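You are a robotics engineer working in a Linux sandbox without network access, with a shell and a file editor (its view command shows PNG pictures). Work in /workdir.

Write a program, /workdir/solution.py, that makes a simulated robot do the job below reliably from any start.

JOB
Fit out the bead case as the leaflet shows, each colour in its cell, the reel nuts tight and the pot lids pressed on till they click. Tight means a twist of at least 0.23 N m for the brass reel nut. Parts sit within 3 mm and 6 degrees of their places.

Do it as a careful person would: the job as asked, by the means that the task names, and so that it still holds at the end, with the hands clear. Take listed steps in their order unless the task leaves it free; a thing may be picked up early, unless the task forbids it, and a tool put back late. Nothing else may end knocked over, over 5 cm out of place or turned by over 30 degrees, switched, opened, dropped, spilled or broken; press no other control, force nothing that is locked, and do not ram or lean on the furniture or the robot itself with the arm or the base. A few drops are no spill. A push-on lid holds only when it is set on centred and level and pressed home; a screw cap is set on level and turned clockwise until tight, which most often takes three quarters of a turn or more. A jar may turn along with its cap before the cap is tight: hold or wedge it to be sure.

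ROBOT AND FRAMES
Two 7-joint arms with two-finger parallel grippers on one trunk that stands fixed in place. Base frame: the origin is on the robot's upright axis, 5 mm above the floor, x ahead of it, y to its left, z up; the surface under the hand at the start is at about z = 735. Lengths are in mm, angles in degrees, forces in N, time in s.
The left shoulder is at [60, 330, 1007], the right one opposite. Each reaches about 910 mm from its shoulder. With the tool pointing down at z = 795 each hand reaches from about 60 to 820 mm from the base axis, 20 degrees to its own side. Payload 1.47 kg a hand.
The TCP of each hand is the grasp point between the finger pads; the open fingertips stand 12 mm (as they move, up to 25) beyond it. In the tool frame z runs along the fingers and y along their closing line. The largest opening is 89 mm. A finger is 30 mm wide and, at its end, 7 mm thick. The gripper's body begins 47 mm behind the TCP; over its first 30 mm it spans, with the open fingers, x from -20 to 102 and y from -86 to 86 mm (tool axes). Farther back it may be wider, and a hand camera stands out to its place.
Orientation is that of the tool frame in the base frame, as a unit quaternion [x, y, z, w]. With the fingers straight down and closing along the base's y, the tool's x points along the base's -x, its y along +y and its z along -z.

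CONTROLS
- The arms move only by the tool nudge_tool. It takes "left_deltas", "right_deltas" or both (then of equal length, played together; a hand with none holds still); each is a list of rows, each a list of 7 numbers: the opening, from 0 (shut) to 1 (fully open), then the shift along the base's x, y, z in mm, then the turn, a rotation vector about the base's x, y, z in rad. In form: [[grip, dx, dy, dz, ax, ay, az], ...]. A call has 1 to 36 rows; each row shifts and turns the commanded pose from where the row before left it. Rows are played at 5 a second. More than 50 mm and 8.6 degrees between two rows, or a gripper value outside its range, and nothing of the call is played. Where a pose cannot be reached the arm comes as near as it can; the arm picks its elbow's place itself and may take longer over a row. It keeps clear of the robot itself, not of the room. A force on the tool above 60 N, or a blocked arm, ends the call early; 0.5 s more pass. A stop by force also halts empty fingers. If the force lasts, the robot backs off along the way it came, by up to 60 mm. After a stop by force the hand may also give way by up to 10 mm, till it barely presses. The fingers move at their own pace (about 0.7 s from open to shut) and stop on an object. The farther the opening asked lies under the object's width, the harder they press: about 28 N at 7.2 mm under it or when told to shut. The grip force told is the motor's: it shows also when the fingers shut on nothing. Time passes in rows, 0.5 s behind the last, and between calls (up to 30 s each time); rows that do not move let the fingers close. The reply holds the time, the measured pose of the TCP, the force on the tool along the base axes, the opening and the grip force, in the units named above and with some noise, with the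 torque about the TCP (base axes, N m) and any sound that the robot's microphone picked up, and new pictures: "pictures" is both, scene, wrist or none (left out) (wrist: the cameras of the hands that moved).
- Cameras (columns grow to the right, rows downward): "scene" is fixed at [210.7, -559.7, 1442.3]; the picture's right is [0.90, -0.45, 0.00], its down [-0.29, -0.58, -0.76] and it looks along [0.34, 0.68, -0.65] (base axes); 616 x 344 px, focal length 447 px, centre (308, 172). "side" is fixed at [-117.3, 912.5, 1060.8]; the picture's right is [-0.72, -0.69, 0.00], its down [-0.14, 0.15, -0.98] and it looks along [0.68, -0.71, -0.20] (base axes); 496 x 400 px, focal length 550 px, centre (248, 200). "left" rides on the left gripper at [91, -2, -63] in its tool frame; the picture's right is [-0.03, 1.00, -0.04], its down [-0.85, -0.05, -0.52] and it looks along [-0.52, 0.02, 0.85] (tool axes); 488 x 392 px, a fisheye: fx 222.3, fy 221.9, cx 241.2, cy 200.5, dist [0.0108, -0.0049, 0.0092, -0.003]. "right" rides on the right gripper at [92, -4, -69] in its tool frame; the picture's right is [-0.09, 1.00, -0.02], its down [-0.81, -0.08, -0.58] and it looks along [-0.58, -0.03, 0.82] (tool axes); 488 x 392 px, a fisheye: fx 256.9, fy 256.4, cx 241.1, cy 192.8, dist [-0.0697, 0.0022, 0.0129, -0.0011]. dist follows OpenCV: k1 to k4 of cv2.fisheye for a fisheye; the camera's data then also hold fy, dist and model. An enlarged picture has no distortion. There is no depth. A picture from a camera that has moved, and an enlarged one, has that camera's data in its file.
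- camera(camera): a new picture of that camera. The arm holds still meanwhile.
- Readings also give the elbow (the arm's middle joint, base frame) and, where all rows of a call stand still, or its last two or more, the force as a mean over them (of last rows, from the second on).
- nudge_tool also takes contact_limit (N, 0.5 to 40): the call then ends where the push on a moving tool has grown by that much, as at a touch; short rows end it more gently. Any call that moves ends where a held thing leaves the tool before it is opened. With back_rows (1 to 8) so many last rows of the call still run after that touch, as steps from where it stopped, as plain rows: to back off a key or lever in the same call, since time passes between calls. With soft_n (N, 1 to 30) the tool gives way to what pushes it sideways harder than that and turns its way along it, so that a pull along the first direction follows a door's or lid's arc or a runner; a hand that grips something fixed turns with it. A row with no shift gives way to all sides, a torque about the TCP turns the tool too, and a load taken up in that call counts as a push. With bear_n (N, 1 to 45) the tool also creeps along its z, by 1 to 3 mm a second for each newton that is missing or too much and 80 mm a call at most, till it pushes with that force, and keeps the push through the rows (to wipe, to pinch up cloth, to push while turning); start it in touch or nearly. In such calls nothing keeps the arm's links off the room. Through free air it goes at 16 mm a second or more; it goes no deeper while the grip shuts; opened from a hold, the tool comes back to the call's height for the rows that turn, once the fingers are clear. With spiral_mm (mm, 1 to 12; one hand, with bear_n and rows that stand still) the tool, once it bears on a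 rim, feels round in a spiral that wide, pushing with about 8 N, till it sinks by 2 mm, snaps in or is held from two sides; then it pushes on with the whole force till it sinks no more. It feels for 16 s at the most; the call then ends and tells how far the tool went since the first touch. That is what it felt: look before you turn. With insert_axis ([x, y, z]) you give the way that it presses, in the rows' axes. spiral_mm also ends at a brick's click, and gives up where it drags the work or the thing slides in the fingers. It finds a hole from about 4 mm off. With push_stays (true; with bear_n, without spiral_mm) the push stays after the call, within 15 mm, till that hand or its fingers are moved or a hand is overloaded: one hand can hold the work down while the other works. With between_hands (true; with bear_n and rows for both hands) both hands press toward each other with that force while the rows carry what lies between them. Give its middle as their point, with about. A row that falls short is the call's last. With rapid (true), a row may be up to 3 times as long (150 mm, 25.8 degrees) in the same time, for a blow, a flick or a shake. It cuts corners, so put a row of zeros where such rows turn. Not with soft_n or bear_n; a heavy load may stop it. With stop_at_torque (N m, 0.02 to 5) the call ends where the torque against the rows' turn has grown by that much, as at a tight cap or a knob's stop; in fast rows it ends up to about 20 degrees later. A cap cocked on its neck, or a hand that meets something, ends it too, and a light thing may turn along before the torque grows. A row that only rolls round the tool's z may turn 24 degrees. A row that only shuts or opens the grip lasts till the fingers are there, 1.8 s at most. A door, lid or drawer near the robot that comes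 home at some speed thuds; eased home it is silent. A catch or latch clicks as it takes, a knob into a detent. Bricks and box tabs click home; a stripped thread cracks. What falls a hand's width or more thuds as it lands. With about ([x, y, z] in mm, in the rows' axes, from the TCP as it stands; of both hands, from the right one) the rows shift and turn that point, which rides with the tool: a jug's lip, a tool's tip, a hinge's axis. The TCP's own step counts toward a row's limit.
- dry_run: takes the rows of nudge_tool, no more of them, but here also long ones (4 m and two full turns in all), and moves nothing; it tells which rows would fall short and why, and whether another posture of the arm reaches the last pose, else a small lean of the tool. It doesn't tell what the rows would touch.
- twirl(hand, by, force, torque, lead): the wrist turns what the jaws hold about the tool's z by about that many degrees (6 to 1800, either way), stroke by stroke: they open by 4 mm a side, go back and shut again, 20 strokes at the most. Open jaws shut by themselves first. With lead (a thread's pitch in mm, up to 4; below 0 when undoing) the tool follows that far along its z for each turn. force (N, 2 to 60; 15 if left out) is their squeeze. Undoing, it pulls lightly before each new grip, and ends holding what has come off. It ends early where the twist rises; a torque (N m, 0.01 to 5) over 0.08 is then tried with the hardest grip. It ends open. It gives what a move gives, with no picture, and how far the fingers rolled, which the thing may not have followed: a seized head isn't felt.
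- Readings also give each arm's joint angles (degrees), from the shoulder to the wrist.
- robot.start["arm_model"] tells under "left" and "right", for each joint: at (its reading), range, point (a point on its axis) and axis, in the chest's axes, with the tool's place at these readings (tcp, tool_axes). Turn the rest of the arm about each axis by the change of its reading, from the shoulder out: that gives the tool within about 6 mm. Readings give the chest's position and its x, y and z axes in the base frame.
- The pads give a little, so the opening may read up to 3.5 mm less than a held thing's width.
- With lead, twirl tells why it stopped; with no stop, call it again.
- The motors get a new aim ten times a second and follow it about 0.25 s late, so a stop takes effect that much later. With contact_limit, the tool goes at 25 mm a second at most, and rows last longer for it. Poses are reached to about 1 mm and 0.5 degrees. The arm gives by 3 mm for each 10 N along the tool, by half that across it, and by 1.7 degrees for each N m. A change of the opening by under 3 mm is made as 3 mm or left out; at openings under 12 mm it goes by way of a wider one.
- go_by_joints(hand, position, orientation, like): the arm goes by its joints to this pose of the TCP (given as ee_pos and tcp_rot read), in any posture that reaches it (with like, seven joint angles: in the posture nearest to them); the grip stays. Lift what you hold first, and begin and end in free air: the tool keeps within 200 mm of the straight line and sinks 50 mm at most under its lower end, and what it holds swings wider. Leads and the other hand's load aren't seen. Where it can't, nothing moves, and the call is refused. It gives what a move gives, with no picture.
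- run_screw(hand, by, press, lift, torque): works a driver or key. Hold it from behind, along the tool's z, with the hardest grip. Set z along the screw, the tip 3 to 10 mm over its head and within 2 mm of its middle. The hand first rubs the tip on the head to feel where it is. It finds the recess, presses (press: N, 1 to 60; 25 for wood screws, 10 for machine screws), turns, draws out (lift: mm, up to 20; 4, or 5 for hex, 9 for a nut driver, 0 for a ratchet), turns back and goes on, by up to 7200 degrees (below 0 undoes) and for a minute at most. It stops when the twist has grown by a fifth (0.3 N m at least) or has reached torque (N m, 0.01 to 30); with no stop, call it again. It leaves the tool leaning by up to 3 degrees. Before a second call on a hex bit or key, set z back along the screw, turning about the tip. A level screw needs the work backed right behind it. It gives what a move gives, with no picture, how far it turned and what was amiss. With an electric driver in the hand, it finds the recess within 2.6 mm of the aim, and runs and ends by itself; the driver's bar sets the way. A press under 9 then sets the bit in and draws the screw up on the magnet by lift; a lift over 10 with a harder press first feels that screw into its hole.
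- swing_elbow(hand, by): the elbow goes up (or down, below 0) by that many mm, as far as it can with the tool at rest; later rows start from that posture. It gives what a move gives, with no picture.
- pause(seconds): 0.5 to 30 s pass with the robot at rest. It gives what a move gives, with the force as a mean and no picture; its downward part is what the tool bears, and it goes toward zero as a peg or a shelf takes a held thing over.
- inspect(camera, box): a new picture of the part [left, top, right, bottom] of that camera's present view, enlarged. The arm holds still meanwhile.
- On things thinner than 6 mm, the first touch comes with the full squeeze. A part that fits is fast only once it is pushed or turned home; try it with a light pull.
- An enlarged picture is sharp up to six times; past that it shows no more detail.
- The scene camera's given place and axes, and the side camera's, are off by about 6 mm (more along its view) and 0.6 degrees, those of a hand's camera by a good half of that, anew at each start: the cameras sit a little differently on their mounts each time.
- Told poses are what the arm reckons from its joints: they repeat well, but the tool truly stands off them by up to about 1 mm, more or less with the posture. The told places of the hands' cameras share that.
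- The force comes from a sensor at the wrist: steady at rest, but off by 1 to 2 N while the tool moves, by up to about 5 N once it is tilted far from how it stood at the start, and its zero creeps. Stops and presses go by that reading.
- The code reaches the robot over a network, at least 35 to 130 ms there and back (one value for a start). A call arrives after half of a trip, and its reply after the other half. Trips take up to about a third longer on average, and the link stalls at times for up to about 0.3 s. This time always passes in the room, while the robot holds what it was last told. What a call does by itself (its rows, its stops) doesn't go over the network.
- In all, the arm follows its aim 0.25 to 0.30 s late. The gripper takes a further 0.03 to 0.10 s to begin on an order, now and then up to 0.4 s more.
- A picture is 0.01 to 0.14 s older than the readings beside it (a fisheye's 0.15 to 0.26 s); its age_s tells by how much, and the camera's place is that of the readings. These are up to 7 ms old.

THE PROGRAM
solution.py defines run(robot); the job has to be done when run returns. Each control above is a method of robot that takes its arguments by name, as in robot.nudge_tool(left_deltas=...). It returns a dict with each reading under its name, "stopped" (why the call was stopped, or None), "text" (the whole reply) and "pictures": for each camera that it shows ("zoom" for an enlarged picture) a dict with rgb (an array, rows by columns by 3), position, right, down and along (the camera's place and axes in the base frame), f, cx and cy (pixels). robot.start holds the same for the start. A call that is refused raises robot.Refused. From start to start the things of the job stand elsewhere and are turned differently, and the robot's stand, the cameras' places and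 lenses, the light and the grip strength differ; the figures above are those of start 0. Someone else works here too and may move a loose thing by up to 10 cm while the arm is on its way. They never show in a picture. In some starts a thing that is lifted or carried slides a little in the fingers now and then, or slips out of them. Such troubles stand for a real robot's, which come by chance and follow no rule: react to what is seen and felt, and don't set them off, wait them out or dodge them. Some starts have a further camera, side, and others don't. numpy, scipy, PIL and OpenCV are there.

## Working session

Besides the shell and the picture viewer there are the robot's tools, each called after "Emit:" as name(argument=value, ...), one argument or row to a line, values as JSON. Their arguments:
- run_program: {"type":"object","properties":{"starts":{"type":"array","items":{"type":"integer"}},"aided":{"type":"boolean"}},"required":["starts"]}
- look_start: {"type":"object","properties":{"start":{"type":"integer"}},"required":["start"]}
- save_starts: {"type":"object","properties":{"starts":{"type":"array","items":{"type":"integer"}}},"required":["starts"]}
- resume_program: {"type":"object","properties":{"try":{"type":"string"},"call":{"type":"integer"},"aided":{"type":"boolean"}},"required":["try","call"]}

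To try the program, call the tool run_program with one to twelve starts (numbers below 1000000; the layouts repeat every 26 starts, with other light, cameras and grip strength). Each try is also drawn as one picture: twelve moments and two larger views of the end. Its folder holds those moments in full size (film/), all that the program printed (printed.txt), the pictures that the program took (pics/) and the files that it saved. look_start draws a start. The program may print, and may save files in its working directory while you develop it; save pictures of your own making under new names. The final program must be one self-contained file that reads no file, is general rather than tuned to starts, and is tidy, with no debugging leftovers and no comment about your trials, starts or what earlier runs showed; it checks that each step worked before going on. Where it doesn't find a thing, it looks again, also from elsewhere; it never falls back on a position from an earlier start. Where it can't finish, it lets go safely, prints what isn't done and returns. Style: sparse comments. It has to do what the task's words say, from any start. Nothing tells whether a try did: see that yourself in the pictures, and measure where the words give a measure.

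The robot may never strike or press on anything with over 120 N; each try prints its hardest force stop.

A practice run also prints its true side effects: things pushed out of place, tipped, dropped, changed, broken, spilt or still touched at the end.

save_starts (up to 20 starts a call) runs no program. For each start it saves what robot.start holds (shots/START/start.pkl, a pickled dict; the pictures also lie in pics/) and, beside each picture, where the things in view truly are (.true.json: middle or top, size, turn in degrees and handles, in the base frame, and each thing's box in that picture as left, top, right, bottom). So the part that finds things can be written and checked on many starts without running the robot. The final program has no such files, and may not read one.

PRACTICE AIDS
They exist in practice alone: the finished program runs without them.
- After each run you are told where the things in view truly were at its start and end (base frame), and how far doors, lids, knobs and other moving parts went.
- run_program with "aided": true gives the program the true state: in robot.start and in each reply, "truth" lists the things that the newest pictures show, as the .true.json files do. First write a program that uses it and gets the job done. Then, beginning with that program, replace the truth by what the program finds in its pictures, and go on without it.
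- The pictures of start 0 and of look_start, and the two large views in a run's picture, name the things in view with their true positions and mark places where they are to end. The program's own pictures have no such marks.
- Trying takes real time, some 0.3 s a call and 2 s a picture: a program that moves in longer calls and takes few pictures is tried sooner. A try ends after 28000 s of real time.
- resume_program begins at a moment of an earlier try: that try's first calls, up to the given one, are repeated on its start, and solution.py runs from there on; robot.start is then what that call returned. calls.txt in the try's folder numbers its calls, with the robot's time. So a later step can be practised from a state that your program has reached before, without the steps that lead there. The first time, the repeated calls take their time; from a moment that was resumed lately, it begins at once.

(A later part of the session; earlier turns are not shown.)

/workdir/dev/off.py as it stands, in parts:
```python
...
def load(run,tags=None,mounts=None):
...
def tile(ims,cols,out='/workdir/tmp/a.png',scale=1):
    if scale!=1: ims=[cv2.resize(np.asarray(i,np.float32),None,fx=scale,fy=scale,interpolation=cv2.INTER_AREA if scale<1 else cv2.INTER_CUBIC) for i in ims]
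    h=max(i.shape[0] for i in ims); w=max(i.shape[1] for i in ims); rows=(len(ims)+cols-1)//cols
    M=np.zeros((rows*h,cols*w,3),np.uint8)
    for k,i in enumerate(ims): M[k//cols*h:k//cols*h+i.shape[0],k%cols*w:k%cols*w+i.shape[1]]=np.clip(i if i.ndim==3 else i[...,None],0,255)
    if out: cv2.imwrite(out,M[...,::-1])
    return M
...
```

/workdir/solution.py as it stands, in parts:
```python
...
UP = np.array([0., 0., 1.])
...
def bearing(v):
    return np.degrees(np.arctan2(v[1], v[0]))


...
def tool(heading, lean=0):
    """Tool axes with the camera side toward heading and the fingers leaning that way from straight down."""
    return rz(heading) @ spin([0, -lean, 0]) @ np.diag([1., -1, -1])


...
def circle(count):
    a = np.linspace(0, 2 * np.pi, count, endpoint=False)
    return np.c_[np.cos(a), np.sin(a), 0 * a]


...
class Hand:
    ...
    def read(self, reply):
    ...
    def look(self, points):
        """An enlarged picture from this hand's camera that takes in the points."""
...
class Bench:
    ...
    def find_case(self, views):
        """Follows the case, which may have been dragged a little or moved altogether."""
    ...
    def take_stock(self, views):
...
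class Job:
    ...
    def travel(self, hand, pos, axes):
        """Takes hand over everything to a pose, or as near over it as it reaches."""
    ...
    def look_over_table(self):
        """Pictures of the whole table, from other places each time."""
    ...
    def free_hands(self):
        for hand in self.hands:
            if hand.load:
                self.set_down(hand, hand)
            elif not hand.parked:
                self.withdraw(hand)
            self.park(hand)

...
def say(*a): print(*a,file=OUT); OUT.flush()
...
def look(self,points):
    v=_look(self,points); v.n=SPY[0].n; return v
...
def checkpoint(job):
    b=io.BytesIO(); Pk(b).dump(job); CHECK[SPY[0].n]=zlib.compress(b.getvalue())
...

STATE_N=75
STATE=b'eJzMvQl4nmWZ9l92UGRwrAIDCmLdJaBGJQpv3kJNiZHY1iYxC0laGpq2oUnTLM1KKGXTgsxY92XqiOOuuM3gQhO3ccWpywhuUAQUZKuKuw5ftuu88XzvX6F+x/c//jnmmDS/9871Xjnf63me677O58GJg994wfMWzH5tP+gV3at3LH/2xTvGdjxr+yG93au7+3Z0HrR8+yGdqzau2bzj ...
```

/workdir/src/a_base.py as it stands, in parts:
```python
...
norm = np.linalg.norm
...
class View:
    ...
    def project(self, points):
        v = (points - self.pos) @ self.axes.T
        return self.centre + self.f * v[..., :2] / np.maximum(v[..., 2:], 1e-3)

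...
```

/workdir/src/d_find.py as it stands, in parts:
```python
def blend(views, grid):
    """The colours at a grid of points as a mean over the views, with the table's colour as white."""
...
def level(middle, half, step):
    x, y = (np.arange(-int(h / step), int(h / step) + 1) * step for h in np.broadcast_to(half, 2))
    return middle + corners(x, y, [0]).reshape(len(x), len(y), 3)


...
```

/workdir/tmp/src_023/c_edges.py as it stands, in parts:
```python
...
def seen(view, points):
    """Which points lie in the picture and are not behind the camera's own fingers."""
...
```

```bash
cd /workdir; cat src/e_leaflet.py src/f_bench.py src/g_plan.py
```

```text
def triangulate(views):
    """Points in space from features that two views share."""
    sift, matcher, found, points = cv2.SIFT_create(500), cv2.BFMatcher(), [], [np.zeros((0, 3))]
    for view in views:
        keys, looks = sift.detectAndCompute(cv2.cvtColor(view.rgb, cv2.COLOR_RGB2GRAY), None)
        if len(keys) > 1:
            found.append((view.pos, view.ray(np.array([k.pt for k in keys])), looks))
    for i, (eye, rays, looks) in enumerate(found):
        for other_eye, other_rays, other_looks in found[:i]:
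            base = other_eye - eye
            if 100 < norm(base) < 320:
                pairs = np.array([(m.queryIdx, m.trainIdx) for m, second in matcher.knnMatch(looks, other_looks, 2)
                                  if m.distance < 0.8 * second.distance], int).reshape(-1, 2)
                a, b = rays[pairs[:, 0]], other_rays[pairs[:, 1]]
                normal = np.cross(a, b)
                depth = (np.cross(base, b) * normal).sum(1) / (normal ** 2).sum(1)
                meet = (abs(normal @ base) < 2 * norm(normal, axis=1)) & (depth > 100) & (depth < 800)
                points.append(eye + a[meet] * depth[meet, None])
    return np.vstack(points)


class Leaflet:
    """The leaning leaflet: its foot, its axes (back, left, up the page) and the colours of its plan from above."""
    LEAN, WIDTH, TALL, PLAN_AT, PLAN_SCALE = 30, 435, 340, -103, 0.56

    def __init__(self, views, points, level_z):
        self.score, self.colours = 0.45, None
        points = points[(points[:, 2] > level_z + 25) & (points[:, 0] > 600)] - level_z * UP
        for _ in range(3):
            if len(points) < 12:
                break
            best, setback = (0,), points[:, 2] * np.tan(np.radians(self.LEAN))
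            for yaw in np.arange(-50, 50, 0.5):
                depths = np.sort(points @ rz(yaw)[:, 0] - setback)
                counts = np.searchsorted(depths, depths + 6) - np.arange(len(depths))
                best = max(best, (counts.max(), yaw, depths[counts.argmax() + counts.max() // 2]))
            _, yaw, depth = best
            back, left, _ = (points @ rz(yaw)).T
            on_page = abs(back - setback - depth) < 7
            self.seek_plan(views, rz(yaw) @ [depth, np.median(left[on_page]), level_z], rz(yaw) @ spin([0, self.LEAN, 0]))
            points = points[~on_page]

    def seek_plan(self, views, foot, axes):
        page = level(np.array([50., 0, 0]), (60, 400), 1.25)[..., ::-1]
        image = blend(views, foot + page @ axes.T)
        image /= np.median(image[image.min(2) >= np.percentile(image.min(2), 60)], axis=0)
        offsets = level(0 * UP, (48, 84), 1.25)[..., 1::-1] * [-1, 1]
        for size in np.arange(0.88, 1.13, 0.02):
            plan = offsets / (size * self.PLAN_SCALE)
            out, r = (abs(plan) - CASE_HALF).max(2), norm(plan[:, :, None] - CELLS, axis=3)
            score = (correlate(image.min(2), out > 0, out < 9, 0.05) +
                     correlate(image.max(2), r.min(2) < 21, r.min(2) < 26, 0.03)) / 2
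            at = np.unravel_index(score.argmax(), score.shape)
            if score[at] > self.score:
                plan = (page - page[at])[..., 1:] * [-1, 1] / (size * self.PLAN_SCALE)
                paper = np.median(image[abs((abs(plan) - CASE_HALF).max(2) - 7) < 3], axis=0)
                self.colours = [np.median(image[abs(norm(plan - cell, axis=2) - middle) < half], axis=0) / paper
                                for cell, (middle, half) in zip(CELLS, ([(17, 2.5)] + [(0, 13)] * 3) * 2)]
                self.score, self.axes, self.size = score[at], axes, size
                self.foot = foot + axes[:, 1] * (page[at][1] - size * self.PLAN_AT)

    def points(self):
        page = corners([0], np.linspace(-0.52, 0.52, 32) * self.WIDTH, np.linspace(0, self.TALL, 24))
        return self.foot + self.size * page @ self.axes.T

    def covers(self, points):
        back, left, _ = np.moveaxis(flat(points - self.foot) @ self.axes, -1, 0)
        return (back > -10) & (abs(left) < self.size * self.WIDTH / 2 + back)


COUNT = {'long divider': 1, 'short divider': 3, 'reel': 2, 'nut': 2, 'pot': 6, 'lid': 6}
ENOUGH = {'case': 0.3, 'long divider': 0.4, 'short divider': 0.4, 'reel': 0.33, 'nut': 0.25, 'pot': 0.19, 'lid': 0.4}
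ROUGHNESS = {'long divider': 0.2, 'short divider': 0.2, 'pot': 0.45}
NEAR, FAR = (5, 3, 1.5, 1), (16, 12, 8, 5, 3, 1.5, 1)
TABLE_MIDDLE, TABLE_HALF = np.array([580., 0, 0]), (380, 700)


class Bench:
    """What is known of the things on the table."""

    def __init__(self, views):
        rim, score, yaw = spot_case(views, TABLE_MIDDLE + 775 * UP, TABLE_HALF)
        if score < 0.5:
            raise Lost('the case is not to be seen')
        self.case, self.scale = Part('case', rim - RIM * UP, yaw), 1.02
        self.leaflet, self.loose, self.fitted = None, [], []
        self.level, self.clutter, self.strange = self.case.pos[2], np.zeros((0, 3)), np.zeros((0, 3))

    def in_case(self, point):
        return self.case.pos + self.scale * np.asarray(point) @ self.case.axes.T

    def over_case(self, points, margin=0):
        return (abs((points - self.case.pos) @ self.case.axes)[..., :2] < self.scale * CASE_HALF + margin).all(-1)

    def top(self, part):
        return part.pos + self.scale * HEIGHT[part.kind] * part.axes[:, 2]

    def outline(self, part):
        if part.kind in RADIUS:
            points = RADIUS[part.kind] * circle(32)
        elif part.kind in HALF_LENGTH:
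            points = corners(np.linspace(-1, 1, 31) * HALF_LENGTH[part.kind], [-THICKNESS / 2, THICKNESS / 2], [0])
        else:
            square = circle(120) / abs(circle(120)).max(1)[:, None]
            points = np.vstack([square * [*CASE_HALF, 0], square * [*CASE_HALF - WALL, 0],
                                np.c_[CELLS[::4], [POST_TIP - RIM] * 2]])
        return self.top(part) + self.scale * points @ part.axes.T

    def refine(self, part, views, leeway, reaches=(3, 1.5, 1)):
        """Moves part to where the views show it, given its leeway along and about its own axes; False if not seen."""
        top, axes = self.top(part), part.axes

        def place(x):
            turned = self.scale * axes @ spin(x[3:])
            return top + axes @ x[:3] - HEIGHT[part.kind] * turned[:, 2], turned
        x, part.share = fit(views, part.edges, place, np.maximum(leeway, 1e-3), reaches, ROUGHNESS.get(part.kind, 0.12))
        if part.share >= ENOUGH[part.kind]:
            part.pos, part.axes = place(x)[0], axes @ spin(x[3:])
        return part.share >= ENOUGH[part.kind]

    def calibrate(self, all_views, hands, levels=None):
        """Fits the case, its scale and the cameras' seats; levels are the table's heights as the hands felt them."""
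        views = [view for view in all_views if seen(view, self.outline(self.case)).mean() > 0.3]
        pos, axes, scale = self.case.pos, self.case.axes, self.scale
        if levels:
            pos[2] = np.mean(levels)

        def place(x):
            for view in all_views:
                k = hands.index(view.hand)
                view.correct(view.hand.mount + x[5:].reshape(-1, 6)[k])
                view.pos[2] += pos[2] - levels[k] if levels else 0
            return pos + x[:3], rz(x[3]) @ axes * (scale + x[4])
        x, share = fit(views, case_edges, place, [10, 10, 1e-3 if levels else 10, 3, 0.05] + [3, 3, 4, 0.5, 0.5, 0.5] * 2,
                       (4, 3, 2, 1, 1) if levels else (20, 16, 12, 10, 8, 6, 5, 4, 3, 2, 1))
        if share < 0.45:
            raise Lost('the pictures of the case do not agree')
        self.case.pos, self.case.axes, self.scale = place(x)[0], rz(x[3]) @ axes, scale + x[4]
        self.level = self.case.pos[2]
        around = self.in_case(np.vstack([radius * circle(40) for radius in (150, 170, 190)]))
        for hand, change in zip(hands, x[5:].reshape(-1, 6)):
            table = np.vstack([v.sample(v.project(around))[seen(v, around)] for v in views if v.hand is hand])
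            table = table[table.min(1) > 0.6 * np.percentile(table.min(1), 80)]
            hand.mount, hand.tint = hand.mount + change, np.median(table / table.mean(1)[:, None], axis=0)
        if self.post_score(views, -1) > self.post_score(views, 1):
            self.case.axes = rz(180) @ self.case.axes

    def post_score(self, views, end):
        threads, score = self.in_case(corners([end * CELLS[0, 0]], CELLS[::4, 1], range(42, 54, 2))), 0
        for view in views:
            aside = np.cross(UP, threads - view.pos)
            middle, left, right = (view.sample(view.project(threads + k * aside / norm(aside, axis=1)[:, None]))[:, 2]
                                   for k in (0, -6, 6))
            score += (np.maximum(middle - np.maximum(left, right), 0) * seen(view, threads)).sum()
        return score

    def find_case(self, views):
        """Follows the case, which may have been dragged a little or moved altogether."""
        last, last_yaw = self.case.pos, bearing(self.case.axes[:, 0])

        def fitted(pos, yaw, leeway, reaches):
            case = Part('case', [*pos[:2], self.level], yaw)
            self.refine(case, views, [leeway, leeway, 0.5, 0, 0, leeway / 2], reaches)
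            return case

        def merit(case):
            return case.share - min(norm(case.pos - last) / 60, 0.2)
        best = max(fitted(last, last_yaw, 2, NEAR), fitted(last, last_yaw, 6, FAR), key=merit)
        if best.share < 0.36 or len(views) > 2:
            rim, _, yaw = spot_case(views, self.top(self.case), 280)
            best = max(best, fitted(rim, last_yaw + wrap(yaw - last_yaw, 180), 10, FAR), key=merit)
        best = max(best, *(fitted(best.pos + best.axes @ out, bearing(best.axes[:, 0]), 2, NEAR)
                           for out in self.scale * WALL * circle(4)), key=merit)
        if best.share < ENOUGH['case']:
            raise Lost('the case is not where it was')
        self.case = best

    def sightings(self, kind, views, middle, half, count):
        """Round parts of this kind that the views show on the table, the surest first."""
        found = []
        for foot, score, colour in spot_round(kind, views, middle, half, self.scale, count + 6):
            part = Part(kind, foot, 0, colour)
            clear = [view for view in views if seen(view, self.outline(part)).all()]
            if score < 0.5 or not clear or self.leaflet.covers(foot) or self.over_case(foot):
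                continue
            if self.refine(part, clear, [3, 3, 0.3, 0, 0, 0], (3, 2, 1.5)):
                found.append((score * (on_own_table(foot, clear) if kind == 'nut' else 1), part))
        return [part for score, part in sorted(found, key=lambda f: -f[0] - f[1].share / 2) if score > 0.5][:count]

    def take_stock(self, views):
        middle = TABLE_MIDDLE + self.level * UP
        wanted = {kind: count - sum(part.kind == kind for part in self.fitted) for kind, count in COUNT.items()}
        self.loose = [part for kind in RADIUS if wanted[kind]
                      for part in self.sightings(kind, views, middle, TABLE_HALF, wanted[kind])]
        kinds = [kind for kind in HALF_LENGTH for _ in range(wanted[kind])]
        if kinds:
            spots = spot_dividers(kinds, views, middle + 3 * UP, TABLE_HALF, self.scale, range(0, 180, 2),
                                  lambda points: self.leaflet.covers(points) | self.over_case(points))
            for kind, (foot, score, yaw) in zip(kinds, spots):
                part = Part(kind, foot, yaw)
                clear = [view for view in views if seen(view, self.outline(part)).mean() > 0.5]
                if score > 0.5 and self.refine(part, clear, [3, 2, 3, 0, 0, 1], (3, 2, 1.5, 1)):
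                    self.loose.append(part)
        self.clutter = spot_clutter(views, middle, TABLE_HALF)

    def note_strange(self, points):
        """Keeps those points as obstacles that stand high and belong to nothing known."""
        points = points[(points[:, 2] > self.level + 25) & ~self.leaflet.covers(points) & ~self.over_case(points, 15)]
        known = cKDTree(np.vstack([self.outline(part) for part in [self.case, *self.loose]])[:, :2])
        points = points[known.query(points[:, :2])[0] > 30]
        self.strange = points[cKDTree(points).query(points, 4)[0][:, -1] < 15]

    def remove(self, part):
        self.loose.remove(part)
        if part.kind in RADIUS:
            self.clutter = self.clutter[norm(flat(self.clutter - part.pos), axis=1) >
                                        RADIUS[part.kind] + 8 + 0.4 * HEIGHT[part.kind]]

    def settle(self, part):
        part.seat = (part.pos - self.case.pos) @ self.case.axes / self.scale, self.case.axes.T @ part.axes
        self.fitted.append(part)

    def contents(self):
        for part in self.fitted:
            part.pos, part.axes = self.in_case(part.seat[0]), self.case.axes @ part.seat[1]
        return self.fitted

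    def fitted_at(self, kind, pos):
        return min((part for part in self.contents() if part.kind == kind), key=lambda part: norm(part.pos - pos))

    def obstacles(self, but=None):
        parts = [part for part in [self.case, *self.loose, *self.contents()] if part is not but]
        return np.vstack([self.leaflet.points() - 15 * self.leaflet.axes[:, 0], *map(self.outline, parts)])

    def free_places(self, part):
        """Where part could stand on the table, the roomiest first: (part there, its distance from all else)."""
        ground = level(np.array([520., 0, self.level]), (240, 500), 10)
        taken = cKDTree(flat(np.vstack([self.clutter, self.obstacles(part)])))
        room = taken.query(flat(ground))[0] * ~self.over_case(ground) * ~self.leaflet.covers(ground)
        places = [moved(part, ground[at], yaw) for at, gap in peaks(room, 150, 3) if gap > 30
                  for yaw in range(0, 180, 180 if part.kind in RADIUS else 20)]
        places = [(there, taken.query(flat(self.outline(there)))[0].min()) for there in places]
        return sorted((place for place in places if place[1] > 14), key=lambda place: -place[1])


WIDTH = {'long divider': THICKNESS, 'short divider': THICKNESS, 'reel': 43., 'nut': 22., 'pot': 44., 'lid': 45.6}
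GRIP_DEPTH = {'long divider': (14, 19), 'short divider': (14, 19), 'reel': (11, 14), 'nut': (8.5, 9.5),
              'pot': (18, 21), 'lid': (8.8, 8.8)}
LEANS = (0, 10, 20, 30, 38, 46)
MOST_LEAN = {'reel': 20, 'nut': 0, 'pot': 20, 'lid': 10}
PICK_GAP, RELEASE_GAP = 13, 6


class Step:
    """One part's place in the case."""

    def __init__(self, name, kind, seat, yaw=0, hue=None):
        self.name, self.kind, self.seat, self.yaw, self.hue = name, kind, np.array(seat, float), yaw, hue
        self.part, self.hand, self.fast, self.tried, self.failures = None, None, False, [], 0


def list_steps(leaflet):
    hues, pot_cells = hsv(leaflet.colours)[0], (1, 2, 3, 5, 6, 7)
    cells = [f'{row} cell {column}' for row in ('back', 'front') for column in (4, 3, 2, 1)]
    return ([Step('long divider', 'long divider', [0, 0, FLOOR])] +
            [Step(f'short divider {k + 2}', 'short divider', [k * PITCH, 0, FLOOR], 90) for k in (-1, 0, 1)] +
            [Step(f'reel in {cells[i]}', 'reel', [*CELLS[i], FLOOR], hue=hues[i]) for i in (0, 4)] +
            [Step(f'nut in {cells[i]}', 'nut', [*CELLS[i], FLOOR + HEIGHT['reel']]) for i in (0, 4)] +
            [Step(f'pot in {cells[i]}', 'pot', [*CELLS[i], FLOOR], hue=hues[i]) for i in pot_cells] +
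            [Step(f'lid in {cells[i]}', 'lid', [*CELLS[i], FLOOR + HEIGHT['pot'] - LID_SINK]) for i in pot_cells])


def moved(part, pos, yaw=0):
    return Part(part.kind, pos, yaw, part.colour)


class Planner:
    """Chooses parts, hands and the ways to hold them."""

    def __init__(self, bench, hands):
        self.bench, self.hands = bench, hands

    def part_for(self, steps):
        """The loose part that suits the first of the steps still to do."""
        steps = [step for step in steps if step.kind == steps[0].kind]
        parts = [part for part in self.bench.loose if part.kind == steps[0].kind]
        cost = np.array([[norm(part.pos - self.bench.in_case(step.seat)) / 100 if step.hue is None else
                          min(abs(wrap(hsv(part.colour)[0] - step.hue)), 40) for part in parts] for step in steps])
        for i, j in zip(*linear_sum_assignment(cost ** 2)):
            if i == 0 and cost[i, j] < 35:
                return parts[j]
        raise Lost(f'no {steps[0].kind} for this place is to be seen')

    def goal(self, part, step):
        return moved(part, self.bench.in_case(step.seat), bearing(self.bench.case.axes[:, 0]) + step.yaw)

    def depth(self, kind, lean):
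        """How far the fingers' lowest corner reaches under the part's top."""
        wanted, most = self.bench.scale * np.array(GRIP_DEPTH[kind])
        return min(wanted + 15 * np.sin(np.radians(lean)), most)

    def grasp(self, part, heading, lean):
        if part.kind in HALF_LENGTH:
            heading += wrap(bearing(part.axes[:, 0]) - heading, 180)
        axes, tip = tool(heading, lean), fingertip(self.bench.scale * WIDTH[part.kind])
        off_centre = {'long divider': 26 + lean, 'short divider': 28}.get(part.kind, 0)
        pos = self.bench.top(part) - off_centre * rz(heading)[:, 0] - axes @ [-0.27 * lean, 0, tip]
        pos[2] = self.bench.top(part)[2] - self.depth(part.kind, lean) - axes[2] @ [-15, 0, tip]
        return pos, axes

    def best_heading(self, hand, part, lean, gap, but):
        """The cost and heading of the best way for hand to hold part where it stands."""
        bench, best = self.bench, (np.inf, 0)
        hard, soft = (points[norm(flat(points - part.pos), axis=1) < reach] for points, reach in (
            (bench.obstacles(but), 260), (np.vstack([bench.strange, bench.clutter + 12 * UP]), 130)))
        soft = soft[cKDTree(flat(bench.outline(part))).query(flat(soft))[0] > 12]
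        soft = soft[norm(flat(soft - part.pos), axis=1) > 20]
        opening = max(bench.scale * WIDTH[part.kind] + gap, 13)
        for heading in bearing(part.axes[:, 0]) + np.arange(0, 360, 15 if part.kind in RADIUS else 180):
            pos, axes = self.grasp(part, heading, lean)
            twist, strain = abs(hand.twist(pos, heading)), -min(hand.slack(pos, axes), hand.slack(pos + 45 * UP, axes), 0)
            if twist < 145 - lean and strain < STRETCH:
                room, doubtful = (clearance(pos, axes, opening, points) for points in (hard, soft))
                if room > 1:
                    cramp = 0.3 * max(10 - room, 0) ** 2 + 0.2 * max(10 - doubtful, 0) ** 2 - min(room, 25) / 10
                    best = min(best, (cramp + strain + twist / 40 + lean / 4, heading))
        return best

    def ways_in(self, part, step):
        """The cost and heading for each hand and lean that could put part in its place."""
        goal, ways = self.goal(part, step), {}
        for hand in self.hands:
            for lean in LEANS:
                if lean <= MOST_LEAN.get(part.kind, 90):
                    there = moved(goal, goal.pos + self.drop(part.kind, lean) * UP, bearing(goal.axes[:, 0]))
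                    ways[hand, lean] = self.best_heading(hand, there, lean, RELEASE_GAP, part)
        return ways

    def drop(self, kind, lean):
        """A reel is let go on its post while the fingers are still over the dividers."""
        return (kind == 'reel') * (self.bench.scale * (RIM - FLOOR - HEIGHT['reel']) + self.depth(kind, lean) + 3)

    def resting_places(self, hand, part, lean, taker):
        """Free places where hand could set part down within the taker's reach: (cost, part there, heading)."""
        places = []
        for there, room in self.bench.free_places(part):
            grip = self.bench.top(there) + 60 * UP
            outward = tool(bearing(grip - hand.shoulder), lean)
            if len(places) < 5 and taker.slack(grip, tool(0)) > 5 and hand.slack(grip, outward) > 0:
                cost, heading = self.best_heading(hand, there, lean, PICK_GAP, part)
                if cost < np.inf:
                    places.append((cost + max(45 - room, 0) / 2, there, heading))
        return sorted(places, key=lambda place: place[0])

    def plan(self, part, step):
        """The hand, lean and heading to pick part with, and the hand to leave it for if it can't be put in at once."""
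        ways_in, options = self.ways_in(part, step), [(np.inf,)]
        picks = {(hand, lean): self.best_heading(hand, part, lean, PICK_GAP, part) for hand in self.hands for lean in LEANS}
        picks = {way: (cost + 2 * way[0].parked + 15 * max(step.tried.count(way) - 1, 0), heading) for way, (cost, heading) in picks.items()}
        options += [(cost + ways_in[way][0], *way, heading, None) for way, (cost, heading) in picks.items() if way in ways_in]
        for (hand, lean), (cost, heading) in picks.items():
            for taker in self.hands:
                total = cost + ways_in[taker, 0][0] + 25
                if total < min(option[0] for option in options):
                    options += [(total + place[0], hand, lean, heading, taker)
                                for place in self.resting_places(hand, part, lean, taker)[:1]]
        best = min(options, key=lambda option: option[0])
        if best[0] == np.inf:
            raise Lost(f'no hand can get at the {part.kind}')
        return best[1:]

    def braces(self, nut):
        """Ways to screw a nut down, the best first: (turning hand, holding hand, point on the rim, its tool's axes)."""
        bench, ways = self.bench, []
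        grip, obstacles = self.grasp(nut, 0, 0)[0], bench.obstacles(bench.case)
        obstacles = np.vstack([obstacles[~bench.over_case(obstacles)], bench.strange])
        sweep = grip + np.vstack([radius * circle(36) + z * UP for radius, z in (
            (45, 0), (80, 35), (116, 45), (116, 90), (116, 130), (80, 190), (80, 250), (0, 0), (60, 90))])
        (x, y), along = CASE_HALF - WALL / 2, np.linspace(-1, 0, 4)
        rim = bench.in_case(np.vstack([corners(along * x, [-y, y], [RIM]), [-x, 0, RIM]]))
        for turner, holder in (self.hands, self.hands[::-1]):
            if turner.slack(grip + 30 * UP, tool(0)) > -STRETCH:
                arm = cKDTree(np.linspace(grip + 260 * UP, turner.shoulder + 150 * UP, 20))
                for k, twist, lean in corners(range(len(rim)), range(-90, 91, 30), (35, 45, 55)):
                    point = rim[int(k)]
                    axes = tool(bearing(point - holder.shoulder) + twist, lean)
                    pos = touching(point, axes)
                    apart = arm.query(np.linspace(pos - 247 * axes[:, 2], holder.shoulder + 150 * UP, 10))[0].min()
                    room = min(clearance(pos, axes, 0, sweep), 5 * clearance(pos, axes, 0, obstacles))
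                    if room > 15 and 0 < holder.slack(pos + 60 * UP, axes) < 450:
                        cost = (max(60 - room, 0) + max(330 - apart, 0) / 3 + lean / 2 + abs(twist) / 6 +
                                max(holder.slack(pos, axes) - 350, 0) / 5)
                        ways.append((cost, turner, holder, point, axes))
        return [way[1:] for way in sorted(ways, key=lambda way: way[0])]
```

```bash
cd /workdir; ls dev tmp | head -80; cat dev/build.sh; cat dev/m1.py; cat dev/m3.py; cat dev/off.py; cat tmp/tr.sh
```

```text
dev:
a1.py
a2.py
a3.py
a4.py
b1.py
b2.py
build.sh
c1.py
crop.py
dims.py
dims2.py
e1.py
e10.py
e11.py
e12.py
e13.py
e14.py
e15.py
e16.py
e2.py
e3.py
e4.py
e5.py
e6.py
e7.py
e8.py
e9.py
ed.py
m1.py
m2.py
m3.py
off.py
q1.py
q2.py
q3.py
raw.py
replay.py
score.py
sh.py
show.py
slides.py
stat.py
sum.py
t1.py
t2.py
t3.py
t4.py
truth.py
v0.py
wrap.py
x0.py
x1.py

tmp:
a.png
ang.py
b.png
b.py
cal.pkl
fix_005_start0.npy
fix_005_start26.npy
leaf.pkl
mont.py
n.py
o0
o1
o2
p.py
q2_0.pkl
q2_1.pkl
spots.pkl
src_023
tr.py
tr.sh
y.py
z.py
#!/bin/bash
# build.sh main [run call]
cd /workdir; cat src/*.py dev/wrap.py dev/$1.py > solution.py
if [ -n "$2" ]; then python - "$2" "$3" <<'P'
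import sys,pickle,base64
D=pickle.load(open('/workdir/runs/'+sys.argv[1]+'/log.pkl','rb')); n=int(sys.argv[2])
open('/workdir/solution.py','a').write(f"\nSTATE_N={n}\nSTATE={base64.b64encode(D['check'][n])!r}\n")
P
fi
python -m pyflakes solution.py 2>/dev/null | grep -v "STATE\|imported but\|redefinition"; python -c "import ast;ast.parse(open('/workdir/solution.py').read())"
_do=Job.do_step
def do_step(self):
    checkpoint(self); say('STEP',self.steps[0].name,SPY[0].n); _do(self)
Job.do_step=do_step
_rec=Job.recover
def recover(self,e):
    say('TROUBLE',type(e).__name__,e); _rec(self,e)
    if self.bench: say('loose',[(p.kind,p.pos.round()) for p in self.bench.loose])
Job.recover=recover
_gb=Job.get_bearings
def get_bearings(self):
    _gb(self); b=self.bench
    say('case',b.case.pos,bearing(b.case.axes[:,0]),b.scale,[h.mount for h in self.hands])
    say('loose',[(p.kind,p.pos.round()) for p in b.loose])
Job.get_bearings=get_bearings
def main(job):
    job.work()
    print('t',SPY[0].last['time_s'],'calls',SPY[0].n)
_do=Job.do_step
def do_step(self):
    checkpoint(self); say('STEP',self.steps[0].name,SPY[0].n); _do(self)
Job.do_step=do_step
_rec=Job.recover
def recover(self,e):
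    say('TROUBLE',type(e).__name__,e); _rec(self,e)
    if self.bench: say('loose',[(p.kind,p.pos.round()) for p in self.bench.loose])
Job.recover=recover
_gb=Job.get_bearings
def get_bearings(self):
    _gb(self); b=self.bench
    say('case',b.case.pos,bearing(b.case.axes[:,0]),b.scale,[h.mount for h in self.hands])
    say('loose',[(p.kind,p.pos.round()) for p in b.loose])
Job.get_bearings=get_bearings
def main(job):
    job.work()
    print('t',SPY[0].last['time_s'],'calls',SPY[0].n)
def main(job):
    b,P=job.bench,job.planner
    for kind in ['long divider','short divider','pot','reel','nut','lid']:
        st=[s for s in job.steps if s.kind==kind]; part=P.part_for(st)
        hand,lean,heading,_=P.plan(part,st[0]); job.pick(hand,part,lean,heading)
        pl=[p for p in b.free_places(part) if hand.slack(p[0].pos+80*UP,tool(0))>20 and p[0].pos[0]>(380 if kind in RADIUS else 300)]
        for there,room in pl:
            best=(-1,)
            for hd in (bearing(there.axes[:,0])+np.array([0,180]) if kind in HALF_LENGTH else bearing(there.pos-hand.shoulder)+np.array([0,-30,30])):
                pos,ax=job.holding_at(hand,there,hd); c=there.pos+HEIGHT[kind]/2*UP
                T=spin(rz(hd)@([38,0,0] if kind in HALF_LENGTH else [0,-(66-lean),0]))
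                p2=there.pos+{'pot':38,'reel':34,'nut':24,'lid':30}.get(kind,24)*UP+T@(pos-c); a2=T@ax
                if abs(hand.twist(p2,hd))<120: best=max(best,(clearance(p2,a2,60,b.obstacles(part)),hd,p2.tolist(),a2.tolist()))
            if best[0]>12: break
        p2,a2=np.array(best[2]),np.array(best[3]); say('DROP',kind,there.pos,room,best[:2])
        job.travel(hand,p2+110*UP,a2); hand.go(p2,a2); hand.load=None; hand.jaws(62); hand.shift(100*UP,15); hand.go(hand.pos+60*UP,tool(bearing(hand.pos-hand.shoulder)))
        b.clutter=np.vstack([b.clutter,*[b.outline(there)+12*o for o in circle(6)]]); b.loose.append(Part('case' if 0 else kind,there.pos,bearing(there.axes[:,0]),[1,1,1]))
    job.look_over_table(); job.free_hands(); checkpoint(job); print(SPY[0].n)
import glob,pickle,sys,os,time
for _f in sorted(glob.glob('/workdir/src/*.py')): exec(compile(open(_f).read(),_f,'exec'))
np.set_printoptions(precision=2, suppress=True, linewidth=200)
class FH: pass
def load(run,tags=None,mounts=None):
    if not run.startswith('/'): run='/workdir/runs/'+run
    D=pickle.load(open(run+'/log.pkl','rb')); F=sorted(glob.glob(run+'/pics/*_zoom.png'),key=lambda f:int(os.path.basename(f).split('_')[0]))[-len(D['log']):]
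    assert len(F)==len(D['log']),(len(F),len(D['log']))
    V=[]
    for e,f in zip(D['log'],F):
        if tags and not any(e['tag'].startswith(t) for t in tags): continue
        h=None
        if 'p' in e:
            h=FH(); h.pos=np.array(e['p']); h.axes=Rotation.from_quat(e['quat']).as_matrix(); h.opening=e['o']; h.name=e['hand']; h.tint=(D.get('tints') or {}).get(e['hand']); h.mount=(mounts or D.get('mounts') or {}).get(e['hand'],np.zeros(6))
        v=View(dict(e['pic'],rgb=cv2.imread(f)[...,::-1].copy()),h); v.tag=e['tag']; v.n=e['n']; v.e=e; v.file=f; V.append(v)
    return D,V
def truths(D):
    T={}
    for e in [D['start']]+D['log']:
        for t in e.get('truth') or []: T[(t['name'],tuple(np.round(np.array(t['centre'])/8)))]=t
    return list(T.values())
def tile(ims,cols,out='/workdir/tmp/a.png',scale=1):
    if scale!=1: ims=[cv2.resize(np.asarray(i,np.float32),None,fx=scale,fy=scale,interpolation=cv2.INTER_AREA if scale<1 else cv2.INTER_CUBIC) for i in ims]
    h=max(i.shape[0] for i in ims); w=max(i.shape[1] for i in ims); rows=(len(ims)+cols-1)//cols
    M=np.zeros((rows*h,cols*w,3),np.uint8)
    for k,i in enumerate(ims): M[k//cols*h:k//cols*h+i.shape[0],k%cols*w:k%cols*w+i.shape[1]]=np.clip(i if i.ndim==3 else i[...,None],0,255)
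    if out: cv2.imwrite(out,M[...,::-1])
    return M
def dots(im,px,col=(255,0,0),r=0):
    for p in np.reshape(px,(-1,2)):
        if np.all(np.abs(p)<5000): cv2.circle(im,(int(round(p[0])),int(round(p[1]))),r,col,-1)
    return im
def label(im,t,at=(3,12)): cv2.putText(im,t,at,0,.42,(0,0,0),3); cv2.putText(im,t,at,0,.42,(255,255,0),1); return im
import io,zlib
class Up(pickle.Unpickler):
    def persistent_load(s,i): return None if i=='robot' else np.zeros(i,np.uint8) if isinstance(i,tuple) else globals()[i]
def job_at(D,n=None):
    n=n or min(D['check']); return Up(io.BytesIO(zlib.decompress(D['check'][n]))).load()
#!/bin/bash
awk -v a=$2 -v b=$3 '/^  #/{n=substr($1,2)+0} n>=a&&n<=b' /workdir/runs/$1/trace.txt | grep -E "^(  #|  fit|[A-Z]{4}|<run|[a-z]|[A-Za-z]*Error)" | sed -E 's/ +/ /g; s/\[ /[/g; s/ \]/]/g; s/\.( |\])/\1/g; s/stopped in row ([0-9]+) .{0,14}: the force on the tool changed.*/TOUCH\1/; s/<do_step//; s/<put_in//; s/-0( |\])/0\1/g; s/ q \[[^]]*\]//; s/; the commanded pose.*//' | cut -c1-${4:-200}
```

```bash
cd /workdir; cat dev/wrap.py; ls runs | tail -20; tail -30 runs/030_start52/calls.txt | cut -c1-140; cat dev/ed.py
```

```text
# ---- dev wrapper ----
import pickle, time, traceback, sys, io, base64, zlib
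np.set_printoptions(precision=2, suppress=True, linewidth=250)
LOG=[]; FITS=[]; OUT=open('trace.txt','w'); SPY=[None]; CHECK={}
def say(*a): print(*a,file=OUT); OUT.flush()
def callers(n=3):
    f=sys._getframe(2); names=[]
    while f:
        if isinstance(f.f_locals.get('self'),(Job,Bench,Hand)) and f.f_code.co_name[0]!='<' and f.f_code.co_name not in('play','look','look_at','look_with_load','shift','wrapped'): names.append(f.f_code.co_name)
        f=f.f_back
    return '<'.join(names[:n])
class Spy:
    def __init__(s,robot): s.r=robot; s.start=robot.start; s.Refused=robot.Refused; s.last=robot.start; s.n=0; s.truth=robot.start.get('truth'); SPY[0]=s
    def __getattr__(s,name):
        if name.startswith('__'): raise AttributeError(name)
        def call(**k):
            s.n+=1
            r=getattr(s.r,name)(**k)
            if 'left_ee_pos' in r:
                s.last=r; c=k.get('hand') or ('left' if 'left_deltas' in k else 'right')
                ax=Rotation.from_quat(r[c+'_tcp_rot']).as_matrix()
                known=('ee_pos','tcp_rot','ft_force','wrist_torque','opening','grip_force','joint angles','elbow','time_s','mean force')
                extra=[l[:150] for l in r['text'].split('\n') if not any(l.split(':')[0].endswith(x) or l.startswith('chest') for x in known) and 'allow a turn' not in l]
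                say(f"  #{s.n} t{r['time_s']:.0f} {c[0].upper()} {callers()}",np.array(r[c+'_ee_pos']),np.round(attitude(ax),1),'F',np.array(r[c+'_ft_force']),'T',r[c+'_wrist_torque'][2],'o',r[c+'_opening'],*(['g',r[c+'_grip_force']] if 'jaws' in callers() else []),'q',np.array(r[c+'_joint angles']).astype(int)[[0,2,4,6]],*extra)
            if r.get('truth'): s.truth=r['truth']
            if name=='inspect':
                p=dict(r['pictures']['zoom']); p.pop('rgb'); c=k['camera']
                e=dict(tag=callers(1),n=s.n,t=s.last.get('time_s'),hand=c,pic=p,box=k['box'],truth=r.get('truth'))
                if c in('left','right'): e.update(p=s.last[c+'_ee_pos'],quat=s.last[c+'_tcp_rot'],o=s.last[c+'_opening'],q=s.last[c+'_joint angles'])
                LOG.append(e)
            return r
        return call
_look=Hand.look
def look(self,points):
    v=_look(self,points); v.n=SPY[0].n; return v
Hand.look=look
_refine=Bench.refine
def wrapped(self,part,views,leeway,*a):
    p0,a0=part.pos.copy(),part.axes.copy(); ok=_refine(self,part,views,leeway,*a); who=callers(2)
    if not who.startswith(('sightings','take_stock')):
        mid=(part.pos+self.top(part))/2
        T=[t for t in SPY[0].truth or [] if t['name'].endswith(part.kind) and norm(mid[:2]-t['centre'][:2])<12]
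        say(f'  fit {who} {part.kind}',[v.n for v in views][-3:],f'share {part.share:.2f}','d',(part.pos-p0)@a0,turn_between(a0,part.axes)@a0,'at',part.pos,*(['ERR',np.r_[mid[:2]-T[0]['centre'][:2],part.pos[2]-T[0]['foot_top_z'][0]]] if T else []))
    FITS.append(dict(who=who,kind=part.kind,views=[v.n for v in views],p0=p0,a0=a0,pos=part.pos.copy(),axes=part.axes.copy(),colour=part.colour,share=part.share,leeway=leeway,case=(self.case.pos.copy(),self.case.axes.copy())))
    return ok
Bench.refine=wrapped
class Pk(pickle.Pickler):
    def persistent_id(s,o):
        if isinstance(o,Spy): return 'robot'
        if isinstance(o,type) and globals().get(o.__name__) is o and o.__module__==__name__: return o.__name__
        if isinstance(o,np.ndarray) and o.dtype==np.uint8 and o.ndim==3: return o.shape
class Up(pickle.Unpickler):
    def persistent_load(s,i): return SPY[0] if i=='robot' else np.zeros(i,np.uint8) if isinstance(i,tuple) else globals()[i]
def checkpoint(job):
    b=io.BytesIO(); Pk(b).dump(job); CHECK[SPY[0].n]=zlib.compress(b.getvalue())
def run(robot):
    spy=Spy(robot); job=None
    try:
        if 'STATE' in globals():
            job=Up(io.BytesIO(zlib.decompress(base64.b64decode(STATE)))).load(); spy.n=STATE_N
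        else: job=Job(spy)
        main(job)
    except Exception: say(traceback.format_exc()); print(traceback.format_exc()[-400:])
    finally:
        pickle.dump(dict(start=robot.start,log=LOG,fits=FITS,check=CHECK,mounts={h.name:h.mount for h in job.hands},tints={h.name:h.tint for h in job.hands},scale=job.bench and job.bench.scale),open('log.pkl','wb'))
023_start53
023_start55
024_start26
025_start26
026_start26
027_start26
028_start26
029_start27
029_start29
029_start31
029_start33
029_start35
029_start37
029_start52
029_start54
029_start56
029_start58
029_start60
029_start63
030_start52
166 281.4 s nudge_tool
167 282.5 s nudge_tool
168 283.9 s nudge_tool
169 285.3 s nudge_tool
170 289.4 s nudge_tool
171 291.4 s nudge_tool
172 292.6 s nudge_tool
173 294.7 s nudge_tool
174 297.9 s nudge_tool
175 302.3 s nudge_tool
176 302.3 s inspect
177 304.7 s nudge_tool
178 304.8 s inspect
179 305.7 s nudge_tool
180 306.5 s nudge_tool
181 307.3 s nudge_tool
182 308.1 s nudge_tool
183 308.9 s nudge_tool
184 309.7 s nudge_tool
185 310.6 s nudge_tool
186 312.4 s nudge_tool
187 313.4 s nudge_tool
188 314.9 s nudge_tool
189 316.3 s nudge_tool
190 319.5 s nudge_tool
191 320.5 s nudge_tool
192 321.3 s nudge_tool
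193 322.3 s nudge_tool
194 323.1 s nudge_tool
195 324.1 s nudge_tool
def sub(f,a,b):
    import glob
    f=glob.glob(f'/workdir/src/{f}*')[0]; s=open(f).read(); assert s.count(a)==1,(f,a,s.count(a)); open(f,'w').write(s.replace(a,b))
def between(f,a,b,new):
    import glob
    f=glob.glob(f'/workdir/src/{f}*')[0]; s=open(f).read(); i=s.index(a); j=s.index(b,i) if b else len(s); open(f,'w').write(s[:i]+new+s[j:])
```

View /workdir/start0/pics/000_scene.png

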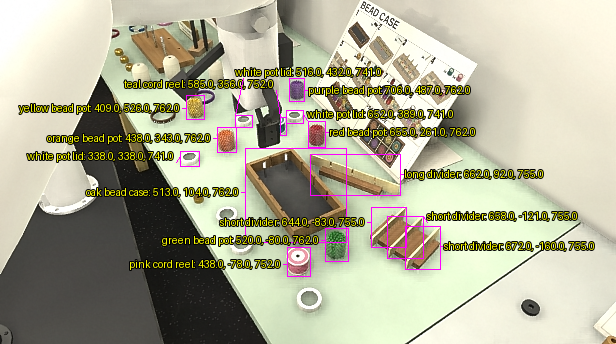

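```bash
cd /workdir; cat > dev/m4.py <<'E'
def main(job):
    for h in job.hands:
        h.read(job.robot.start); h.aim=(h.pos,h.axes); h.jaw=h.opening; h.parked=False
    job.free_hands(); views=job.look_over_table(); job.bench.find_case(views); job.bench.take_stock(views)
    say('loose',[(p.kind,p.pos.round()) for p in job.bench.loose])
    job.free_hands(); checkpoint(job); print(SPY[0].n)
    for xy,r in (((419,265),135),((396,475),50),((592,463),50),((700,150),60),((519,-231),85)):
        h=job.hands[xy[1]<0]; p=np.r_[xy,job.bench.level]; h.jaw=75
        for dh in (-45,45):
            job.travel(h,p+140*UP,tool(bearing(p-h.shoulder)+dh)); h.look(p+20*UP+r*circle(12))
E
dev/build.sh m4 029_start52 75; sed -i 's/^STATE_N=75/STATE_N=174/' solution.py; tail -c 200 solution.py | head -c 10; grep -c STATE_N=174 solution.py
```

```text
N/MufrBoX+1
```

Emit:
resume_program(
  try="030_start52",
  call=174,
  aided=true,
)

```text
start 52: the program ran to its end; ended at 419 s after 68 calls; force stops 0; side effects: none; picture: runs/031_start52/film.png
truly, at the start (base frame, mm): oak bead case middle [513.0, 104.0, 762.0], turned 93.0 degrees; long divider middle [662.0, 92.0, 755.0], turned -56.0 degrees; short divider middle [644.0, -83.0, 755.0], turned -160.0 degrees; short divider middle [658.0, -121.0, 755.0], turned -160.0 degrees; short divider middle [672.0, -160.0, 755.0], turned -160.0 degrees; orange bead pot middle [438.0, 343.0, 762.0], turned -26.0 degrees; green bead pot middle [520.0, -80.0, 762.0], turned 6.0 degrees; yellow bead pot middle [409.0, 526.0, 762.0], turned 175.0 degrees; blue bead pot middle [537.0, 514.0, 762.0], turned -178.0 degrees; purple bead pot middle [706.0, 487.0, 762.0], turned -169.0 degrees; red bead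 pot middle [655.0, 261.0, 762.0], turned -27.0 degrees; pink cord reel middle [438.0, -78.0, 752.0], turned 13.0 degrees; teal cord reel middle [585.0, 356.0, 752.0], turned -131.0 degrees; white pot lid middle [652.0, 389.0, 741.0], turned 96.0 degrees; white pot lid middle [338.0, 338.0, 741.0], turned -37.0 degrees; white pot lid middle [516.0, 432.0, 741.0], turned 85.0 degrees
truly, at the end (base frame, mm): oak bead case middle [481.0, 99.0, 762.0], turned 92.0 degrees; long divider middle [419.0, 265.0, 737.0], turned 0.0 degrees; short divider middle [644.0, -83.0, 755.0], turned -160.0 degrees; short divider middle [658.0, -122.0, 755.0], turned -160.0 degrees; short divider middle [519.0, -231.0, 737.0], turned 178.0 degrees; orange bead pot middle [438.0, 343.0, 762.0], turned -26.0 degrees; green bead pot middle [520.0, -80.0, 762.0], turned 6.0 degrees; yellow bead pot middle [396.0, 475.0, 757.0], turned 81.0 degrees; blue bead pot middle [537.0, 514.0, 762.0], turned -178.0 degrees; purple bead pot middle [706.0, 487.0, 762.0], turned -169.0 degrees; red bead pot middle [655.0, 261.0, 762.0], turned -27.0 degrees; pink cord reel middle [438.0, -78.0, 752.0], turned 13.0 degrees; teal cord reel middle [592.0, 463.0, 757.0], turned -50.0 degrees; white pot lid middle [652.0, 389.0, 741.0], turned 96.0 degrees; white pot lid middle [338.0, 338.0, 741.0], turned -37.0 degrees; white pot lid middle [516.0, 432.0, 741.0], turned 85.0 degrees
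219
```

```bash
cd /workdir; grep loose runs/031_start52/trace.txt | sed 's/array//g' | cut -c1-900; cat > tmp/p.py <<'E'
exec(open('/workdir/dev/off.py').read())
D,V=load('031_start52')
print([ (v.n,v.rgb.shape) for v in V[-10:]])
tile([v.rgb for v in V[-10:]],4,scale=0.62)
E
python tmp/p.py
```

```text
loose [('reel', ([438., -78., 735.])), ('nut', ([671., 140., 735.])), ('nut', ([ 399., -286.,  735.])), ('pot', ([438., 343., 734.])), ('pot', ([655., 260., 734.])), ('pot', ([707., 486., 735.])), ('pot', ([538., 513., 734.])), ('pot', ([520., -80., 734.])), ('lid', ([339., 338., 735.])), ('lid', ([357.,  18., 735.])), ('lid', ([357., 109., 735.])), ('lid', ([ 422., -157.,  735.])), ('lid', ([516., 432., 735.])), ('lid', ([652., 388., 735.])), ('short divider', ([ 658., -122.,  740.]))]
[(221, (488, 488, 3)), (223, (488, 488, 3)), (225, (488, 488, 3)), (227, (488, 488, 3)), (229, (488, 488, 3)), (231, (488, 488, 3)), (233, (488, 488, 3)), (235, (488, 488, 3)), (240, (488, 488, 3)), (242, (488, 488, 3))]
```

View /workdir/tmp/a.png

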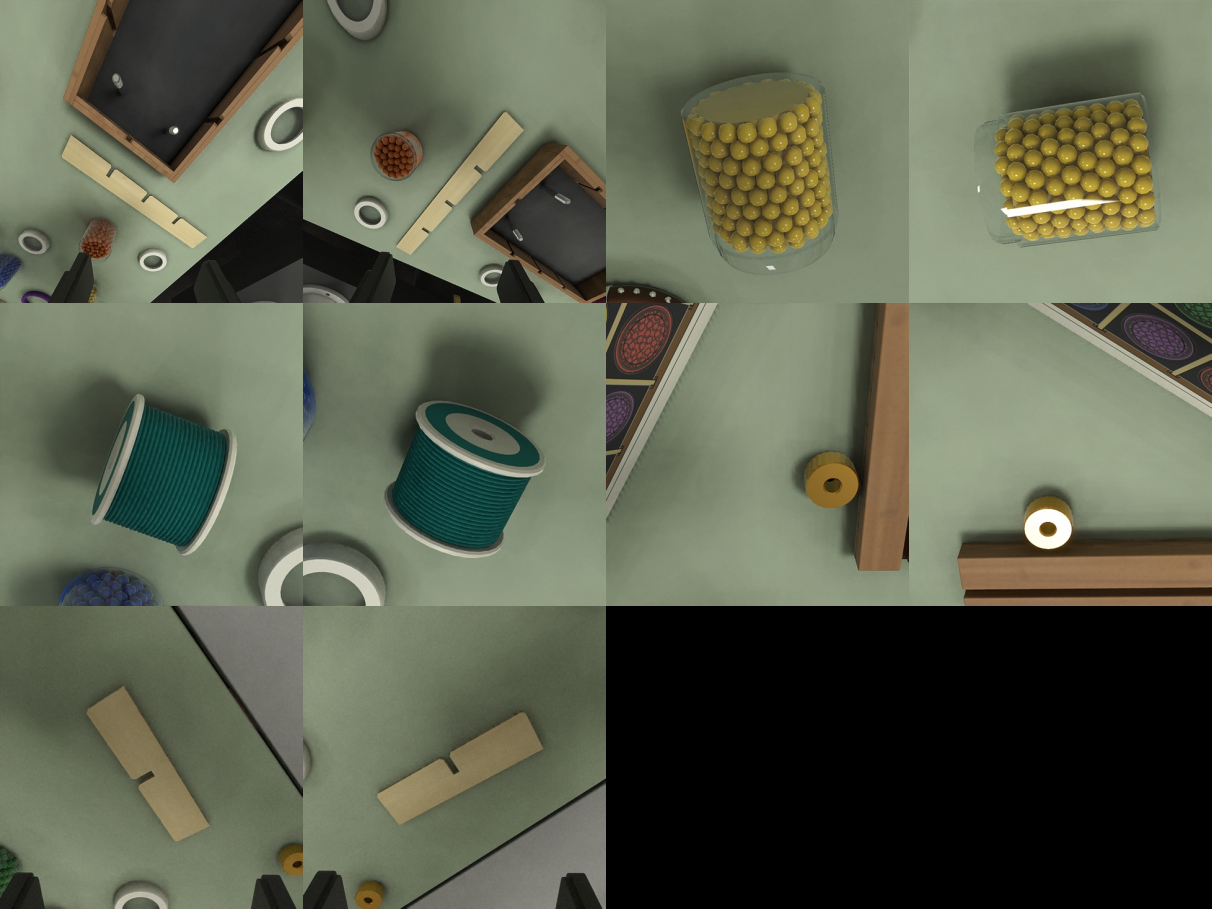

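```bash
cd /workdir; awk '/^  #/{n=substr($1,2)+0} n>=1025' runs/029_start37/trace.txt | grep -E "^(TROUBLE|STEP|loose)|fit (grip|off_seat).* lid" | sed 's/array//g; s/  */ /g' | cut -c1-190 | head -50
```

```text
TROUBLE Lost the lid has slipped out of the fingers
loose [('lid', ([ 403., -107., 749.])), ('lid', ([391., 30., 749.])), ('lid', ([412., 361., 749.]))]
STEP lid in back cell 1 1069
TROUBLE Lost no lid for this place is to be seen
loose [('lid', ([ 403., -107., 749.])), ('lid', ([391., 31., 749.])), ('lid', ([412., 361., 749.]))]
STEP lid in back cell 1 1108
TROUBLE Lost no lid for this place is to be seen
loose [('lid', ([391., 31., 749.])), ('lid', ([ 403., -106., 749.])), ('lid', ([412., 361., 749.]))]
STEP lid in back cell 1 1147
TROUBLE Lost no lid for this place is to be seen
loose [('lid', ([ 403., -106., 749.])), ('lid', ([391., 31., 749.])), ('lid', ([412., 361., 749.]))]
STEP lid in back cell 1 1186
TROUBLE Lost no lid for this place is to be seen
loose [('lid', ([ 403., -107., 749.])), ('lid', ([412., 361., 749.])), ('lid', ([391., 31., 749.]))]
STEP lid in back cell 1 1225
```

```bash
cd /workdir; cat > tmp/p.py <<'E'
exec(open('/workdir/dev/off.py').read())
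D,V=load('029_start37',['look_over'])
V=[v for v in V if 1028<v.n<1147]
ims=[]
for c in ([706,457,749+11],[412,361,760]):
  c=np.array(c,float)
  vs=sorted([v for v in V if seen(v,c+30*circle(8)).all()],key=lambda v:norm(v.pos-c))[:3]
  for v in vs:
    p=v.project(c).astype(int); r=int(40*v.f/norm(v.pos-c))
    ims.append(cv2.resize(cv2.getRectSubPix(v.rgb,(2*r,2*r),tuple(map(float,p))),(240,240),interpolation=cv2.INTER_CUBIC))
  ims.append(cv2.resize(blend(V[:24],level(c,40,1.))*150,(240,240),interpolation=cv2.INTER_CUBIC))
tile(ims,4)
E
python tmp/p.py
```

```text
(no output)
```

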